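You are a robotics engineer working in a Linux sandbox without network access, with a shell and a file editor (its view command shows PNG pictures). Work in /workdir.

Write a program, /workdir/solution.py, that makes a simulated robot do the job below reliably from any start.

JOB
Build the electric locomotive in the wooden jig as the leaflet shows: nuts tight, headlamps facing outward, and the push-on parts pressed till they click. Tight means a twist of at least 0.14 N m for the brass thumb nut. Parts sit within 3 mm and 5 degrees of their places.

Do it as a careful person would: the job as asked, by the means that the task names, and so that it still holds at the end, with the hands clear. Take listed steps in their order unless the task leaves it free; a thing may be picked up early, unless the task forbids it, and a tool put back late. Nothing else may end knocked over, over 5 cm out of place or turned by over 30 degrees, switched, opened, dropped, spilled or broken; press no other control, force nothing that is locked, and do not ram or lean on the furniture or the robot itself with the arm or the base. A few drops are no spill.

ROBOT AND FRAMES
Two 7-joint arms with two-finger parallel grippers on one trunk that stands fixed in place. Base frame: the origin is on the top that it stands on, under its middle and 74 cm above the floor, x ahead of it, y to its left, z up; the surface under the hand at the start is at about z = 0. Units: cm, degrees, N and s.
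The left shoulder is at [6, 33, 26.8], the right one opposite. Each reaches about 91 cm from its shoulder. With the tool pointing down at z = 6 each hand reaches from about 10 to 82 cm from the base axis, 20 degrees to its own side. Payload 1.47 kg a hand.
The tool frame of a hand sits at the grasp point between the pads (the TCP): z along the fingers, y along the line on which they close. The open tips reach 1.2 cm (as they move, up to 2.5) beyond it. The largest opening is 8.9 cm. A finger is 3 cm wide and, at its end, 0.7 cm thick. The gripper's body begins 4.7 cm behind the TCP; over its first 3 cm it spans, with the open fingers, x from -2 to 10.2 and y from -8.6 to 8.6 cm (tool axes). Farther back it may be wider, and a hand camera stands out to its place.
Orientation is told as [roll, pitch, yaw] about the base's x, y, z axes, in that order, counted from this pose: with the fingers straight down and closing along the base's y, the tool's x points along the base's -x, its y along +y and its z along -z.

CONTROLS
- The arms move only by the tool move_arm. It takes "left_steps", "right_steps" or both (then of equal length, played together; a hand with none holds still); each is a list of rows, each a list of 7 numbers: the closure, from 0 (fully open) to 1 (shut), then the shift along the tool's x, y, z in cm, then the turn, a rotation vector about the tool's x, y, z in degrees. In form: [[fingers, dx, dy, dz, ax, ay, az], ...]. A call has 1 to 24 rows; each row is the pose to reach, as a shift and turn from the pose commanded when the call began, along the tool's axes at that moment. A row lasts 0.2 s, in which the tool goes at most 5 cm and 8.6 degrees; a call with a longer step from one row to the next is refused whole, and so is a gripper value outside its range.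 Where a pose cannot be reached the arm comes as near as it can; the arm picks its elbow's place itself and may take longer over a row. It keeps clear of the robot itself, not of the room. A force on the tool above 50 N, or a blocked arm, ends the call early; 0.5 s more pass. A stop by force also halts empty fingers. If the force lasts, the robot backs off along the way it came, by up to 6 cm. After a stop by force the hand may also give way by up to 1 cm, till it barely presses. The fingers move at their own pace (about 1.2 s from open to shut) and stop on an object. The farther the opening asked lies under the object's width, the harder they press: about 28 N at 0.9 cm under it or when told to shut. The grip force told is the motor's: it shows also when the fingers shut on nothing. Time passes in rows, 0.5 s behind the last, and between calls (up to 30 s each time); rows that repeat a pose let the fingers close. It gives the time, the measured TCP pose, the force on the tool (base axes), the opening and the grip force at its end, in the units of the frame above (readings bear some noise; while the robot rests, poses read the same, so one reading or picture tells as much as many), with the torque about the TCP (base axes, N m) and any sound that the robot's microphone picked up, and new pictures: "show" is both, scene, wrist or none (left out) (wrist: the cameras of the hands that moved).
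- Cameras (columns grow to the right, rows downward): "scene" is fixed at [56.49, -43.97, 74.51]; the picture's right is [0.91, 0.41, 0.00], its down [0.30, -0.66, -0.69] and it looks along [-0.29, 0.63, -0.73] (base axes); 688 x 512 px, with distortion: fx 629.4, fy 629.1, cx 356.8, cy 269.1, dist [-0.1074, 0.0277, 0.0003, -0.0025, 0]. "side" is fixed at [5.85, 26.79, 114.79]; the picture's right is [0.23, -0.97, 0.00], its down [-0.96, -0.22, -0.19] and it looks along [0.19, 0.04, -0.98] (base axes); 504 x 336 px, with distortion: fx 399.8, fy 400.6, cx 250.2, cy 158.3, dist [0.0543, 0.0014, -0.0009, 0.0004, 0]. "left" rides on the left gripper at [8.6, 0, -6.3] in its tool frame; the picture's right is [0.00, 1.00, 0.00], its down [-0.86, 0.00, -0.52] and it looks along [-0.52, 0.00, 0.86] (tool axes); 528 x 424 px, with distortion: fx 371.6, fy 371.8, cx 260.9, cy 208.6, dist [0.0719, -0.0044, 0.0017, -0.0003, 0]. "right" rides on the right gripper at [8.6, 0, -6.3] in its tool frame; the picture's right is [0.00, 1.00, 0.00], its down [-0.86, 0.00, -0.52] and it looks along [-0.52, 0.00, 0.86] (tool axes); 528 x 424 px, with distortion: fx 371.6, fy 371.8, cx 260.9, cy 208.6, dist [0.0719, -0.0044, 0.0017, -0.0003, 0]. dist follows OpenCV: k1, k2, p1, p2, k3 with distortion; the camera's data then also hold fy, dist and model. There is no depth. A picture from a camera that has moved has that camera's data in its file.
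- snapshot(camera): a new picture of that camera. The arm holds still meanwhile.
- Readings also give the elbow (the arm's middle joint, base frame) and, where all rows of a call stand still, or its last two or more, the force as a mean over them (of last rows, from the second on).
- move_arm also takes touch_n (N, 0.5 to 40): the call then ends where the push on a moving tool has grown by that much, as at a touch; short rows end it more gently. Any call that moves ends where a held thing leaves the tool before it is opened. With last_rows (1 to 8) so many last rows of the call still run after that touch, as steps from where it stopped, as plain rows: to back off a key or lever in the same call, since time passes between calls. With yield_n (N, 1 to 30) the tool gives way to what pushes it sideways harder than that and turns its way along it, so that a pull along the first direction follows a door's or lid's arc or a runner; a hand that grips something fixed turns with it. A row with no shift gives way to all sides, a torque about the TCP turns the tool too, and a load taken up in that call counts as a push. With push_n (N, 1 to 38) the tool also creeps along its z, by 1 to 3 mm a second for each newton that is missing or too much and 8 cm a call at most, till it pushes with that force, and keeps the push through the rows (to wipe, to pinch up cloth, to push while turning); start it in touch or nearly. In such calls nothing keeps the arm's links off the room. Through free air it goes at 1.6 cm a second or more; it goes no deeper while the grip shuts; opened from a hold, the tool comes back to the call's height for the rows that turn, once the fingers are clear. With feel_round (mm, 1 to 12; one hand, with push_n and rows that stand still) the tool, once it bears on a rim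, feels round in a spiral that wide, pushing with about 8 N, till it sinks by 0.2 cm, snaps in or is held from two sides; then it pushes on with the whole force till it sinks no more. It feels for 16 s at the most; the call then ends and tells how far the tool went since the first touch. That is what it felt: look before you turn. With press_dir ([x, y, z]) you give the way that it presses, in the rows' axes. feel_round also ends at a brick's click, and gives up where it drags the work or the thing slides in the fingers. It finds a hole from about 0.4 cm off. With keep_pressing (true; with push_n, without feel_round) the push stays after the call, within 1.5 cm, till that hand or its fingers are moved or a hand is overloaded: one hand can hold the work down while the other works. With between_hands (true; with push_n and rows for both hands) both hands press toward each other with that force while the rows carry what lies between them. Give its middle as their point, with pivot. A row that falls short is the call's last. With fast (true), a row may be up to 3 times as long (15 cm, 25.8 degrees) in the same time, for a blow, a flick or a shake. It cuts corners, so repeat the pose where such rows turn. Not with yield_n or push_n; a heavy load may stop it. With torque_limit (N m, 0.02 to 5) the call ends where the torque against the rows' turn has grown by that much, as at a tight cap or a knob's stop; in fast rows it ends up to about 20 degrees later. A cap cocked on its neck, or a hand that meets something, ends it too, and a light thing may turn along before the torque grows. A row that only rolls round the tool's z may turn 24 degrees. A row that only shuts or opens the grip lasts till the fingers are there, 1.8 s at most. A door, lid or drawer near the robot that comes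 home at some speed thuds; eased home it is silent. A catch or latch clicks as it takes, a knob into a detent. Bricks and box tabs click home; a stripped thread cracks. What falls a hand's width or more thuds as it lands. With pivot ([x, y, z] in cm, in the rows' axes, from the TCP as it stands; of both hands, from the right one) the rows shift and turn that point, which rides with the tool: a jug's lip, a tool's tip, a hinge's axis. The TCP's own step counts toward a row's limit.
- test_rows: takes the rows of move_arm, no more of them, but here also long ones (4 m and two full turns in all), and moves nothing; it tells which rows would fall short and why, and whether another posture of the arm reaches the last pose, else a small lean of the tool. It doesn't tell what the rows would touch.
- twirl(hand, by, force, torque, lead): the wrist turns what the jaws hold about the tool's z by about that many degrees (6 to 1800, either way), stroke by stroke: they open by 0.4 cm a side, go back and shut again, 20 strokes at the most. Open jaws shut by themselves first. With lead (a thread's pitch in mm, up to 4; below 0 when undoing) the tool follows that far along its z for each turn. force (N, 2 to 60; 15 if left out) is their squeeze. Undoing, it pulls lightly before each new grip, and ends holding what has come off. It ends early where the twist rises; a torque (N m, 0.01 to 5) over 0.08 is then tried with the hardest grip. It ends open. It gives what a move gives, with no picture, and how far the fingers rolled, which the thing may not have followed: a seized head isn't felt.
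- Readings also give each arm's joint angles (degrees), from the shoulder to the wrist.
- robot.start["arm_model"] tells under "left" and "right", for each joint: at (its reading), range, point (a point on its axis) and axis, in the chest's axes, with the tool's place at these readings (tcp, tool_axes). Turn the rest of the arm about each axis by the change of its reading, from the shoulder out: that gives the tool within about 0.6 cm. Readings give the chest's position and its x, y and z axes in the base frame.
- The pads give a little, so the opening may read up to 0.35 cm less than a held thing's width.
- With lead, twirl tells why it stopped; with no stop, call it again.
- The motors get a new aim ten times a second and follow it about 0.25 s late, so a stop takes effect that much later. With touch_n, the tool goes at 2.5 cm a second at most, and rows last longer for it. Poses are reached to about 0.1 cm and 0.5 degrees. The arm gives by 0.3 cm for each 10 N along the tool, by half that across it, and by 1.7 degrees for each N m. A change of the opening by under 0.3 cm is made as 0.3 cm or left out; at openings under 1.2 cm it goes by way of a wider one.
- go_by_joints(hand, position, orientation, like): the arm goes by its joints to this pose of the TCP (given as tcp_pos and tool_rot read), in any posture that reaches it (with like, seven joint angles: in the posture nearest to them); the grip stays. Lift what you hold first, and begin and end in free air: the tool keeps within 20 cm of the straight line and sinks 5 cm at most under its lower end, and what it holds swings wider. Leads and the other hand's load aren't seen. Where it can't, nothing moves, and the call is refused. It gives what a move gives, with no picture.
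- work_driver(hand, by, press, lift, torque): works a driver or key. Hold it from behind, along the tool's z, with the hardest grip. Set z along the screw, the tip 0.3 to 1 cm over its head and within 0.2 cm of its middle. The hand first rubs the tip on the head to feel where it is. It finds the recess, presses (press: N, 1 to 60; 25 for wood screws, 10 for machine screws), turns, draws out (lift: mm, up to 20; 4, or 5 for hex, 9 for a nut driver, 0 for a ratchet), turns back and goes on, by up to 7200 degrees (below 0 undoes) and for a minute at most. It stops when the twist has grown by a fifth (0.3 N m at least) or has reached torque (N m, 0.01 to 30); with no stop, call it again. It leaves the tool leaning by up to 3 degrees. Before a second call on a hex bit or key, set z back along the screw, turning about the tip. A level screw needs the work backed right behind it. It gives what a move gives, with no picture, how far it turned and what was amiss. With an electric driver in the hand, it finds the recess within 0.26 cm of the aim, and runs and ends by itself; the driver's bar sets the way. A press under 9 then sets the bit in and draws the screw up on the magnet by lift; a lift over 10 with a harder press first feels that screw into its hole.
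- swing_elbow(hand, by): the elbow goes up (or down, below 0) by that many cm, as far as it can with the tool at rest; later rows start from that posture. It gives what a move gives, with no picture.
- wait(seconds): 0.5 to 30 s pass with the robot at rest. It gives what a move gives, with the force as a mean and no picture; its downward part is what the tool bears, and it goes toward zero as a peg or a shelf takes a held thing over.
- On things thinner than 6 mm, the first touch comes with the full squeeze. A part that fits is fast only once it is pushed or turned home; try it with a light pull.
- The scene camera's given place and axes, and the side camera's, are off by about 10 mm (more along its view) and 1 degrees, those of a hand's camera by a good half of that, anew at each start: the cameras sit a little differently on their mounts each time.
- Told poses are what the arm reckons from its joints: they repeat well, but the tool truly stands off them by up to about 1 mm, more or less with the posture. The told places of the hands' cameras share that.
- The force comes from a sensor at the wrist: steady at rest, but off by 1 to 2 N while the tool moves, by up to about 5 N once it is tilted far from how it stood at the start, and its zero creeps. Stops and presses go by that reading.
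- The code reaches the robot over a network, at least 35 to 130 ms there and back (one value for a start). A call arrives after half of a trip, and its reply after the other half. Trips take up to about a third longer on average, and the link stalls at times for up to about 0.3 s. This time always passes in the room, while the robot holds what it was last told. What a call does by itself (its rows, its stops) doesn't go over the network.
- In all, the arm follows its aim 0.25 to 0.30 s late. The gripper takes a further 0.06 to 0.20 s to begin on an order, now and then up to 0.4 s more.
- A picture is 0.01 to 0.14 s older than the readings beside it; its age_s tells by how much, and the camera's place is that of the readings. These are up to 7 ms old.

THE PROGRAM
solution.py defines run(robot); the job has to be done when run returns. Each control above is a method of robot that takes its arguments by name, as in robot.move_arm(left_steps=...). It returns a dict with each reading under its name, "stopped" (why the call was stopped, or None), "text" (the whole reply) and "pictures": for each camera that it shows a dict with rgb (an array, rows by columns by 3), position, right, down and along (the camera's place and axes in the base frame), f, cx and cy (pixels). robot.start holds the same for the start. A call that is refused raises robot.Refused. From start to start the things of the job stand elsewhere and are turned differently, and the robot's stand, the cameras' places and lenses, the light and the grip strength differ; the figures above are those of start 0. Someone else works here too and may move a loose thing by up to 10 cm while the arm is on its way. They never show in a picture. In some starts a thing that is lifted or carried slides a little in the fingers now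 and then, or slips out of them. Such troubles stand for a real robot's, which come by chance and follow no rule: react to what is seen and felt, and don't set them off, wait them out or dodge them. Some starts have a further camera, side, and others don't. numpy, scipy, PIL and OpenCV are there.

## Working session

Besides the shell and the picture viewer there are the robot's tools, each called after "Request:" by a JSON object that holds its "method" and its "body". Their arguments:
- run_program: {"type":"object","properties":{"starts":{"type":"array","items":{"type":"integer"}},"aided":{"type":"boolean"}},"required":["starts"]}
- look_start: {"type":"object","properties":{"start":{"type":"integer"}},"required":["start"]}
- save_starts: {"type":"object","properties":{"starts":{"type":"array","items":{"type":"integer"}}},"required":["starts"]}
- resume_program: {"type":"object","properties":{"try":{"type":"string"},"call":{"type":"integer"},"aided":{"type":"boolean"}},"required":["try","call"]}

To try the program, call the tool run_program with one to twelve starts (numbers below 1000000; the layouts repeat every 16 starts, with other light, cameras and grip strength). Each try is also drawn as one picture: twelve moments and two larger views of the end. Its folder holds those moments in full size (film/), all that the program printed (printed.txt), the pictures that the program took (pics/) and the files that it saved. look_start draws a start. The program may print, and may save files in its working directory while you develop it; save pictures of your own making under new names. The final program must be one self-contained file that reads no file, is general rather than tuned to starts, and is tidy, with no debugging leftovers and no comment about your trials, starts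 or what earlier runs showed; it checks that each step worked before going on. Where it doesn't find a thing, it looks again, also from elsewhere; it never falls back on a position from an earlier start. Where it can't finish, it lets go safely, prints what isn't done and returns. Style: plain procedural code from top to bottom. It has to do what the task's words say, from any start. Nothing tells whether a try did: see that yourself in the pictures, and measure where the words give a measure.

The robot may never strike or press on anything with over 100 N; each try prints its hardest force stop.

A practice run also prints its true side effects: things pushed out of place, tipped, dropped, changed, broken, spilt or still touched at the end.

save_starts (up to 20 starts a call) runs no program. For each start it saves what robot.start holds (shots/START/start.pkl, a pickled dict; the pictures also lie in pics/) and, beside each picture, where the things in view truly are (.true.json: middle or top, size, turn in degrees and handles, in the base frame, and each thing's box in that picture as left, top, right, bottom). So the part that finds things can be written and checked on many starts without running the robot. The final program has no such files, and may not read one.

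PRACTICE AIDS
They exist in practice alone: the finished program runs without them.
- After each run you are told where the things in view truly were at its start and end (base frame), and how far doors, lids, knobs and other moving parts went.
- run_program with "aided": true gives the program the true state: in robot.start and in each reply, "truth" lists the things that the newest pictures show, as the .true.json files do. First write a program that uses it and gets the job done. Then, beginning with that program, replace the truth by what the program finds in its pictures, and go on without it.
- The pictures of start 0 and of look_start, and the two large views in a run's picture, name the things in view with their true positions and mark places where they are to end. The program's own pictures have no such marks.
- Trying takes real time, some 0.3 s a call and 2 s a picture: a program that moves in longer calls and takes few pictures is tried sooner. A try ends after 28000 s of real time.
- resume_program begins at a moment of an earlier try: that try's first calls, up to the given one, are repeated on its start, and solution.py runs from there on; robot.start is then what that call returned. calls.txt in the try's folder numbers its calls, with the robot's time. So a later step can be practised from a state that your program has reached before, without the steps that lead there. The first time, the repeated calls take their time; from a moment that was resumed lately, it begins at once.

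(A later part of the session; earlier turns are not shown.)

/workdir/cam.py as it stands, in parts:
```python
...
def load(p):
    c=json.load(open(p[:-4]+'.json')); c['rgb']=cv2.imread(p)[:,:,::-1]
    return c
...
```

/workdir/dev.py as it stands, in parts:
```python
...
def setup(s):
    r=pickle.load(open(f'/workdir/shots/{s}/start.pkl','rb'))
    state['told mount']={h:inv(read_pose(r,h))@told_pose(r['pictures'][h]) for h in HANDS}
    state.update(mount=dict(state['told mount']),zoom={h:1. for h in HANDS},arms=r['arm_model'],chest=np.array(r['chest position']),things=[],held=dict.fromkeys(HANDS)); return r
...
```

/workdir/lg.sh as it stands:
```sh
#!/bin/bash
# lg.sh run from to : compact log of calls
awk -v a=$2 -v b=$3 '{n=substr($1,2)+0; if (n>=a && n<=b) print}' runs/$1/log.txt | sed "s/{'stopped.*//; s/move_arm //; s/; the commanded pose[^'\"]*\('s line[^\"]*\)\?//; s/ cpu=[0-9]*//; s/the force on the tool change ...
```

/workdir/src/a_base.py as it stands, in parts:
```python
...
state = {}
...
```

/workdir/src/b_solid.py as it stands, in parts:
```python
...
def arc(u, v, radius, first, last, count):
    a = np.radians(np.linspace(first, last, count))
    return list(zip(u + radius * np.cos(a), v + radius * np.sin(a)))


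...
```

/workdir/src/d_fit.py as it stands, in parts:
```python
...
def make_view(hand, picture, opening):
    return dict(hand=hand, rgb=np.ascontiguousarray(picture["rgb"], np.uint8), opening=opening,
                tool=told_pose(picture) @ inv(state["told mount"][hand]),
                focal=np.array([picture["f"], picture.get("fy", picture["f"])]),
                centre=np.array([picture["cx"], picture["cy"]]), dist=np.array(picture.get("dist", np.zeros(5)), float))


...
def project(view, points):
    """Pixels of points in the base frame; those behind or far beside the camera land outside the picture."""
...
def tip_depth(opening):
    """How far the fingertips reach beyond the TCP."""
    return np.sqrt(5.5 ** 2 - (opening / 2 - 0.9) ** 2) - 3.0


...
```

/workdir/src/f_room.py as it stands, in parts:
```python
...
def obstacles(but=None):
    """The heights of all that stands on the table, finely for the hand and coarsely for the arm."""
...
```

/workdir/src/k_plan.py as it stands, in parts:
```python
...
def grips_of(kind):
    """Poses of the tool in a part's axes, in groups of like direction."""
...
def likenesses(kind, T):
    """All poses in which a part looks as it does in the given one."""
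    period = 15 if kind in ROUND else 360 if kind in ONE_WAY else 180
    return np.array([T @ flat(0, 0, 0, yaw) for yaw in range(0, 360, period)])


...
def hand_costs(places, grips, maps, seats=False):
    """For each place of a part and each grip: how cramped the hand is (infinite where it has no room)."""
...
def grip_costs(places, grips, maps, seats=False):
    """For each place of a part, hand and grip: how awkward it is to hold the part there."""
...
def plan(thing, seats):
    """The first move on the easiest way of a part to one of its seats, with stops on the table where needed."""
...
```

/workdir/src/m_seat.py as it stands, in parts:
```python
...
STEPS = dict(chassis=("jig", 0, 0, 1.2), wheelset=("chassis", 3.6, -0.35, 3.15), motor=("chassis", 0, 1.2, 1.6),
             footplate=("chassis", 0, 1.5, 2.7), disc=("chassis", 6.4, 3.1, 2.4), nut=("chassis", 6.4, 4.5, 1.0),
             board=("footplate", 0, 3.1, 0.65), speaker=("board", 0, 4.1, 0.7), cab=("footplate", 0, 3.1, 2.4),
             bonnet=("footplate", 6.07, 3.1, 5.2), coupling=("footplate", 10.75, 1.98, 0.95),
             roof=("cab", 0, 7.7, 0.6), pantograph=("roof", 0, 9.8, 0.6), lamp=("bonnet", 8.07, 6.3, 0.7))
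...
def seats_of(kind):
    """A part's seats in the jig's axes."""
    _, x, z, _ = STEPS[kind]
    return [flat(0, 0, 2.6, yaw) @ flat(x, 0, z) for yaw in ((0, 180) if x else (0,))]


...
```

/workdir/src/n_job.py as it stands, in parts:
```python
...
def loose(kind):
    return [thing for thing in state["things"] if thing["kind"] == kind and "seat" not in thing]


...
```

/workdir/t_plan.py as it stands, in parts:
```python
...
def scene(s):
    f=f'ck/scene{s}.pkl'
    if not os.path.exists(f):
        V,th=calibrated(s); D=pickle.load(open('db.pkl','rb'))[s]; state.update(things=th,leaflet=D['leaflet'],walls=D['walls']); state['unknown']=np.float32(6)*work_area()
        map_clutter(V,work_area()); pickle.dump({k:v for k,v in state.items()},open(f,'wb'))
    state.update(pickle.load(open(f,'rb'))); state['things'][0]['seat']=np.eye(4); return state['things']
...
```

```bash
cd /workdir && cat > t.py <<'E'
exec(open('t_plan.py').read().split("if __name__")[0])
th=scene(0); J=th[0]['pose']
for kind in list(STEPS)[:-1]:
    for S in seats_of(kind): a=loose(kind)[0]; a['pose']=J@S; a['seat']=S
for a in loose('lamp'):
    print(a['pose'].round(2)); maps=obstacles(a); G=grips_of('lamp'); hc=hand_costs(a['pose'][None],G,maps)[0]; ok=np.isfinite(hc)
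    T=a['pose']@G['tool']; low=T[:,2,3]+T[:,2,2]*tip_depth(G['width'])-1.4*np.abs(T[:,2,0])
    t=(G['use']=='turning')&(T[:,2,2]<-.45)&(np.abs(T[:,2,1])<.2)
    print(np.c_[G['width'][t],np.degrees(np.arcsin(T[t,2,0])),low[t],hc[t]][:12].T)
    print(plan(a,[J@S for S in seats_of('lamp')])['cost'])
th=scene(9); J=th[0]['pose']; a=loose('chassis')[0]; a['pose']=J@seats_of('chassis')[0]; a['seat']=seats_of('chassis')[0]; print(J[:3,3])
G=grips_of('wheelset'); G=G[G['use']=='fitting']; goals=np.vstack([likenesses('wheelset',J@S) for S in seats_of('wheelset')])
for a in loose('wheelset'): maps=obstacles(a); print(a['pose'][:3,3],grip_costs(a['pose'][None],G,maps))
print(grip_costs(goals,G,maps,True))
E
python t.py
```

```text
[[-0.17  0.   -0.99 31.3 ]
 [-0.99  0.    0.17  7.36]
 [ 0.    1.    0.    0.62]
 [ 0.    0.    0.    1.  ]]
[[  1.5    1.5    1.5    1.5    1.5    1.5    1.5    1.5    1.5    1.5    2.     2.  ]
 [-60.    60.   -50.    50.   -15.    15.     0.    -0.    15.   -15.   -15.    15.  ]
 [  0.07   0.07   0.07   0.07   0.07   0.07   0.07   0.07   0.07   0.07   0.07   0.07]
 [   inf    inf    inf    inf   0.26   0.26   0.     0.     0.26   0.26   0.26   0.26]]
inf
[[-0.47  0.   -0.88 36.46]
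 [-0.88 -0.    0.47  7.24]
 [ 0.    1.    0.    0.64]
 [ 0.    0.    0.    1.  ]]
[[  1.5    1.5    1.5    1.5    1.5    1.5    1.5    1.5    1.5    1.5    2.     2.  ]
 [-60.    60.   -50.    50.   -15.    15.     0.    -0.    15.   -15.   -15.    15.  ]
 [  0.09   0.09   0.09   0.09   0.09   0.09   0.09   0.09   0.09   0.09   0.09   0.09]
 [   inf    inf    inf   2.07   0.26   0.26   0.     0.     0.26   0.26   1.26   1.26]]
12.87960365845814
[32.   51.9  -0.06]
[25.19 63.96 -0.02] [[inf inf inf inf]]
[17.2  70.63 -0.  ] [[0.54 0.3   inf  inf]]
[[inf inf inf inf]
 [inf inf inf inf]
 [0.7 0.7 inf inf]
 [0.7 0.7 inf inf]]
```

```bash
cd /workdir && python - <<'E'
exec(open('dev.py').read())
r=setup(0); p=r['pictures']['scene']; state['told mount']['scene']=np.eye(4); state['mount']['scene']=np.eye(4); state['zoom']['scene']=1.
ims=[]
for cam in ('scene','side'):
    v=make_view('scene',r['pictures'][cam],0); im=cv2.resize(v['rgb'][:,:,::-1],None,fx=1.5,fy=1.5)
    for z,rad in ((0,7),(10,7),(10,3),(30,3),(50,3)):
        for q in project(v,np.c_[arc(0,0,rad,0,360,30),np.full(30,z)])*1.5: cv2.circle(im,(int(q[0]),int(q[1])),1,(0,255,0),-1)
    ims.append(cv2.copyMakeBorder(im,0,768-im.shape[0],0,0,0))
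cv2.imwrite('v/a.png',np.hstack(ims))
E
```

```text
(no output)
```

View /workdir/v/a.png

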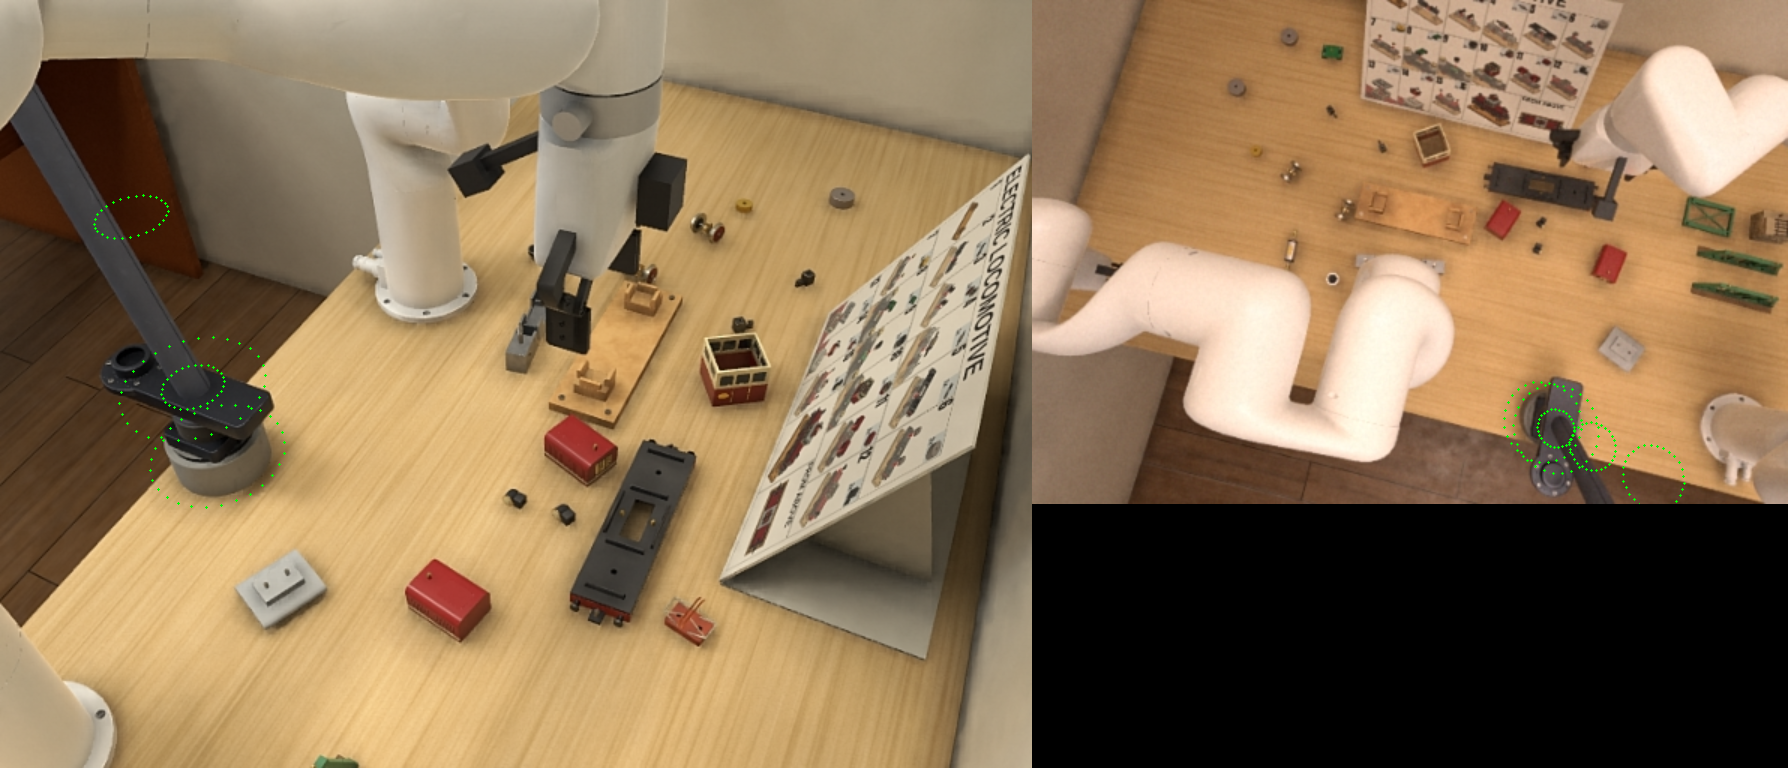

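```bash
cd /workdir && grep "> twirl" runs/018_start12/log.txt | sed 's/ cpu=[0-9]*//; s/{.by[^}]*}//; s/{.stopped.*//' | cut -c1-560; python - <<'E'
import pickle
with open('runs/018_start12/views.pkl','rb') as f:
    while True:
        try: v=pickle.load(f)
        except EOFError: break
        if v['number'] in (77,78,79,80,81,98,99,100,101,102): print(v['number'],v['tcp'][2,3].round(2),[(t['foot_top_z'],t['yaw']) for t in v['truth'] if 'nut' in t['name'] and abs(t['centre'][1]-v['tcp'][1,3])<1])
E
W=250 ./lg.sh 018_start12 351 380 | cut -c1-200
```

```text
[382 t=652]   > twirl r   tcp [32.0, 18.45, 10.25] [0.0, 0.6, 64.6] F [0.0, 0.3, -0.3] M [-0.06, 0.01, 0.01] w 3.36 0.1 q [75, 29, -14, 100, 9, 53, 173] ['fingers rolled: 1210.0', 'strokes: 7'] {'fingers rolled': 1210.0, 'strokes': 7}
[385 t=716]   > twirl r   tcp [31.98, 18.47, 10.11] [-0.3, 0.3, 54.0] F [-0.6, 0.2, -0.4] M [-0.05, -0.08, 0.01] w 3.28 0.0 q [92, 33, -34, 99, 22, 55, 175] ['fingers rolled: 910.0', 'strokes: 6'] {'fingers rolled': 910.0, 'strokes': 6}
[388 t=741]   > twirl r   tcp [31.99, 18.48, 10.07] [0.4, -1.0, -135.1] F [-0.3, 0.1, -0.5] M [-0.06, -0.05, 0.01] w 3.36 0.1 q [62, 29, 1, 99, -1, 53, 19] ['fingers rolled: 51.0', 'strokes: 2', 'stopped: the twist at the wrist rose to the torque asked for'] 
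[471 t=918]   > twirl l   tcp [32.05, 5.49, 10.16] [0.5, 0.4, -20.0] F [-0.9, -0.2, -0.1] M [0.02, -0.16, 0.01] w 3.28 0.1 q [37, -5, 10, 145, 1, 40, -154] ['fingers rolled: 1100.0', 'strokes: 7'] {'fingers rolled': 1100.0, 'strokes': 7}
[474 t=979]   > twirl l   tcp [32.18, 5.44, 9.88] [0.2, -0.2, -20.3] F [-0.9, -0.3, -0.4] M [0.03, -0.15, 0.0] w 3.28 0.0 q [33, -5, 14, 146, 1, 39, -155] ['fingers rolled: 900.0', 'strokes: 6'] {'fingers rolled': 900.0, 'strokes': 6}
[477 t=1014]   > twirl l   tcp [32.11, 5.58, 9.81] [-0.1, 0.3, 142.8] F [-0.9, -0.2, -0.5] M [0.01, -0.15, 0.01] w 3.28 0.0 q [24, -5, 22, 146, 3, 38, 7] ['fingers rolled: 182.0', 'strokes: 4', 'stopped: the twist at the wrist rose to the torque asked for'] 
77 10.4 [([7.6, 8.7], -34.0)]
78 10.4 [([7.6, 8.7], -34.0)]
79 10.25 [([7.3, 8.4], -166.0)]
80 10.11 [([7.1, 8.2], 1.0)]
81 10.07 [([7.1, 8.2], -57.0)]
98 10.41 [([7.6, 8.7], -171.0)]
99 10.41 [([7.6, 8.7], -171.0)]
100 10.16 [([7.3, 8.4], 169.0)]
101 9.88 [([7.1, 8.2], -8.0)]
102 9.81 [([7.1, 8.2], 158.0)]
[351 t=550]   view 71 right F [-0.1, 0.0, -0.7]
[351 t=550] assembly 0.6 [-0.03  0.05  0.01  0.11  0.01 -0.3 ] [31.87 12.17 -0.1 ]
[351 t=550] host chassis 0.67 [-0.01 -0.03  0.   -0.   -0.    0.16]
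[351 t=550] SEATED disc 0.92 [-0.05  0.03  0.1   0.13 -0.   -0.03]
[351 t=550] PLAN nut right 1.3 True [36.16 24.91 -0.  ] [31.87 18.57  6.92]
[352 t=553]   > go_by_joints r   tcp [35.65, 25.09, 9.99] [-0.1, 0.0, -119.2] F [-0.1, -0.2, -0.4] M [0.0, 0.0, 0.01] w 5.99 0.1   
[353 t=554]   > r (1, [0.33, -0.03, -0.02, 1.71, -0.0, -0.0, 0.0])  tcp [35.62, 25.04, 8.38] [-0.1, -0.1, -119.3] F [-0.3, 0.0, -0.1] M [-0.01, -0.05, 0.01] w 5.99 0.0   
[354 t=555]   > r (2, [0.44, 0.0, 0.0, 0.0, 0.0, 0.0, 0.0])  tcp [35.6, 25.06, 8.23] [-0.1, -0.1, -119.3] F [-0.3, 0.0, -0.4] M [-0.02, -0.05, 0.01] w 5.01 0.0   
[356 t=556]   view 72 right F [-0.3, 0.1, -0.4]
[356 t=556] relocate nut 0.59 [ 0.11  0.17  0.    0.    0.   -0.  ]
[357 t=558]   > r (2, [0.6, 0.0, 0.0, 0.0, 0.0, 0.0, 0.0])  tcp [35.6, 25.06, 8.22] [-0.1, -0.1, -119.3] F [-0.3, 0.0, -0.4] M [-0.01, -0.04, 0.01] w 3.61 0.0   
[358 t=559]   > go_by_joints r   tcp [36.09, 25.15, 6.79] [-0.2, -0.1, -119.3] F [-0.3, 0.1, -0.4] M [-0.02, -0.04, 0.01] w 3.61 0.1   
[359 t=562]   > r (14, [0.6, -0.05, 0.02, 3.99, -0.0, 0.0, 0.0]) {'touch_n': 3.0} tcp [36.05, 25.06, 2.76] [-0.1, -0.2, -119.3] F [-0.2, -0.1, -0.5] M [0.0, -0.03, 0.01] w 3.61 0.1   
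[361 t=563]   view 73 right F [-0.3, -0.2, -0.5]
[361 t=563] two views 0.76 [ 0.01 -0.    0.01  0.   -0.    0.05] 0.01
[362 t=565]   > r (2, [1.0, 0.0, 0.0, 0.0, 0.0, 0.0, 0.0])  tcp [36.06, 25.06, 2.78] [-0.1, -0.1, -119.3] F [-0.1, -0.2, -0.3] M [0.01, -0.03, 0.01] w 2.21 26.8   
[364 t=566]   view 74 right F [-0.2, -0.2, -0.3]
[364 t=566] grip nut 0.66 [ 0.    0.04  0.   -0.   -0.   -0.  ]
[365 t=567]   > r (2, [1.0, -0.0, -0.0, -2.0, 0.0, 0.0, 0.0])  tcp [36.03, 25.04, 4.79] [-0.2, -0.2, -119.3] F [-0.4, -0.1, -1.0] M [0.0, -0.05, 0.01] w 2.21 26.8   
[366 t=568]   > r (1, [1.0, -0.01, -0.01, -3.21, 0.0, -0.0, 0.0])  tcp [36.08, 25.06, 8.03] [-0.2, -0.1, -119.3] F [0.0, 0.0, -0.5] M [0.0, 0.0, 0.0] w 2.21 26.8   
[367 t=572]   > go_by_joints r   tcp [30.96, 21.41, 15.64] [-0.8, -0.2, 14.7] F [-0.2, 0.1, -0.5] M [-0.03, -0.03, 0.01] w 2.21 26.6   
[369 t=573]   view 75 right F [0.1, 0.1, -0.8]
[369 t=573] grip nut 0.57 [ 0.   -0.01 -0.   -0.   -0.05 -0.  ]
[369 t=573] assembly 0.56 [-0.07  0.02  0.07 -0.05 -0.04  0.1 ] [31.86 12.1  -0.03]
[369 t=573] host chassis 0.43 [-0.01  0.   -0.   -0.   -0.    0.01]
[370 t=574]   > r (2, [1.0, 0.06, -3.07, 0.04, -0.0, 0.0, 0.0])  tcp [31.7, 18.47, 15.67] [-0.7, -0.3, 15.1] F [-0.3, -0.2, -0.8] M [0.01, -0.04, 0.0] w 2.21 27.2   
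[371 t=576]   > r (9, [1.0, 0.01, 0.03, 4.28, -0.0, 0.0, -0.0]) {'touch_n': 3.0} tcp [31.7, 18.47, 11.38] [-0.8, -0.2, 15.2] F [-0.2, -0.3, -0.4] M [0.03, -0.02, 0.01] w 2.21 27.3   
[373 t=578]   view 76 right F [-0.2, -0.4, -0.4]
[373 t=578] grip nut 0.56 [-0.    0.   -0.   -0.   -0.04  0.  ]
[373 t=578] assembly 0.53 [-0.   -0.    0.04 -0.05  0.04 -0.02] [31.86 12.1   0.01]
[373 t=578] host chassis 0.45 [-0.01  0.   -0.   -0.   -0.    0.02]
[374 t=579]   > r (1, [1.0, 0.01, -0.03, 0.29, -0.0, -0.0, 0.0]) {'touch_n': 3.0} tcp [31.73, 18.36, 11.05] [-0.8, -0.2, 15.2] F [-0.3, -0.2, -0.9] M [0.01, -0.04, 0.02] w 2.21 26.8   
[375 t=581]   > r (11, [1.0, 0.01, 0.11, 1.52, -0.0, -0.0, 0.0]) {'touch_n': 2.5} tcp [31.72, 18.45, 10.4] [-0.7, -0.2, 15.2] F [-0.1, -0.4, -0.3] M [0.02, -0.01, 0.01] w 2.21 27.4  ["stopped in row 7
[375 t=581] touch nut [-0.01  0.01  0.57  0.02 -0.15  0.06]
[377 t=582]   view 77 right F [0.0, -0.4, -0.2]
[378 t=584]   > r (5, [1.0, 0.0, 0.0, 0.0, 0.0, 0.0, 0.0]) {'push_n': 3, 'yield_n': 1} tcp [31.71, 18.45, 10.4] [-0.7, -0.4, 15.2] F [0.6, 1.1, 2.2] M [0.0, -0.04, 0.01] w 2.21 26.7   
[378 t=584] pushed nut [-0.01  0.    0.57  0.02  0.05  0.06]
[379 t=585]   > r (5, [1.0, 0.0, 0.0, 0.0, 0.0, 0.0, 0.0]) {'push_n': 2, 'yield_n': 1} tcp [31.72, 18.45, 10.4] [-0.6, -0.3, 15.2] F [-0.5, 2.3, 1.7] M [0.05, -0.03, 0.01] w 2.21 26.9   
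```

```bash
cd /workdir && for r in 013_start12 014_start12 015_start12 018_start12; do grep -B4 "\] grip " runs/$r/log.txt | grep -o " w [0-9.]* [0-9.]*\| grip [a-z]* [0-9.]*" | awk '/ w /{w=$2" "$3} /grip/{k=$2; if (k!=p || w0!=substr(w,1,3)) printf "%s %s m%s; ", k, w, $3; p=k; w0=substr(w,1,3)}'; echo; done; grep "relocate" runs/01[3-8]_start12/log.txt | awk '{printf "%s %s; ", $5,$6}'; grep "assembly" runs/018_start12/log.txt | awk '{printf "%s ", $5}'
```

```text
motor 1.68 27.2 m0.61; footplate 5.8 26.3 m0.57; 
disc 3.36 26.9 m0.47; nut 2.21 26.8 m0.66; nut 2.16 26.8 m0.69; board 2.6 26.8 m0.64; speaker 2.21 26.9 m0.82; cab 5.88 25.7 m0.55; bonnet 4.4 26.3 m0.73; coupling 1.2 26.6 m0.79; roof 2.8 27.0 m0.58; lamp 1.48 26.4 m0.69; lamp 1.23 27.1 m0.62; lamp 2.04 26.5 m0.64; lamp 1.48 26.6 m0.58; lamp 1.23 27.3 m0.7; 
motor 0.52; footplate 0.54; disc 0.0; disc 0.52; disc 0.47; disc 0.43; disc 0.57; nut 0.56; nut 0.65; board 0.64; disc 0.56; disc 0.45; disc 0.43; disc 0.55; nut 0.59; nut 0.69; nut 0.67; nut 0.69; board 0.64; speaker 0.73; cab 0.53; bonnet 0.74; bonnet 0.86; coupling 0.61; coupling 0.68; coupling 0.68; roof 0.72; pantograph 0.51; pantograph 0.53; pantograph 0.51; pantograph 0.54; pantograph 0.5; pantograph 0.44; pantograph 0.5; pantograph 0.54; lamp 0.66; lamp 0.49; lamp 0.66; lamp 0.63; lamp 0.65; 0.46 0.45 0.46 0.59 0.57 0.6 0.56 0.53 0.52 0.46 0.42 0.51 0.48 0.52 0.61 0.71 0.68 0.68 0.62 0.59 0.4 0.73 0.72 0.47 0.4 0.36 0.57 0.35 0.34 0.21 0.68 0.66 0.74 0.63 0.64 0.54 0.29 0.28 0.32 0.63 0.63 0.67 
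```

```bash
cd /workdir; ls; wc -l src/*.py; cat build.py
```

```text
build.py
cam.py
ck
ck.py
db.pkl
dev.py
fit5.pkl
fit5b.pkl
fit5c.pkl
fitdim.py
lg.sh
lib0.py
o0
o1
paints.pkl
pics
r0.pkl
r1.pkl
r2.pkl
rect.py
runs
shots
show.py
solution.py
src
start0
t.py
t2.py
t_plan.py
t_rec.py
v
x_a.py
x_survey.py
   72 src/a_base.py
  135 src/b_solid.py
  140 src/c_parts.py
  213 src/d_fit.py
  119 src/e_arm.py
   98 src/f_room.py
  138 src/g_move.py
  110 src/h_map.py
  206 src/i_find.py
   68 src/j_survey.py
   65 src/k0.py
  168 src/k_plan.py
  120 src/l_handle.py
  159 src/m_seat.py
   59 src/n_job.py
   43 src/z_log.py
 1913 total
import sys,glob
parts=sorted(glob.glob('/workdir/src/[a-y]_*.py'))
s=''.join(open(p).read() for p in parts)
if len(sys.argv)>1:
    s+='\n\n'+open('/workdir/src/z_log.py').read()
    for a in sys.argv[1:]:
        if a!='log': s+='\n\n'+open(a).read()
open('/workdir/solution.py','w').write(s); print(len(s.splitlines()),'lines')
```

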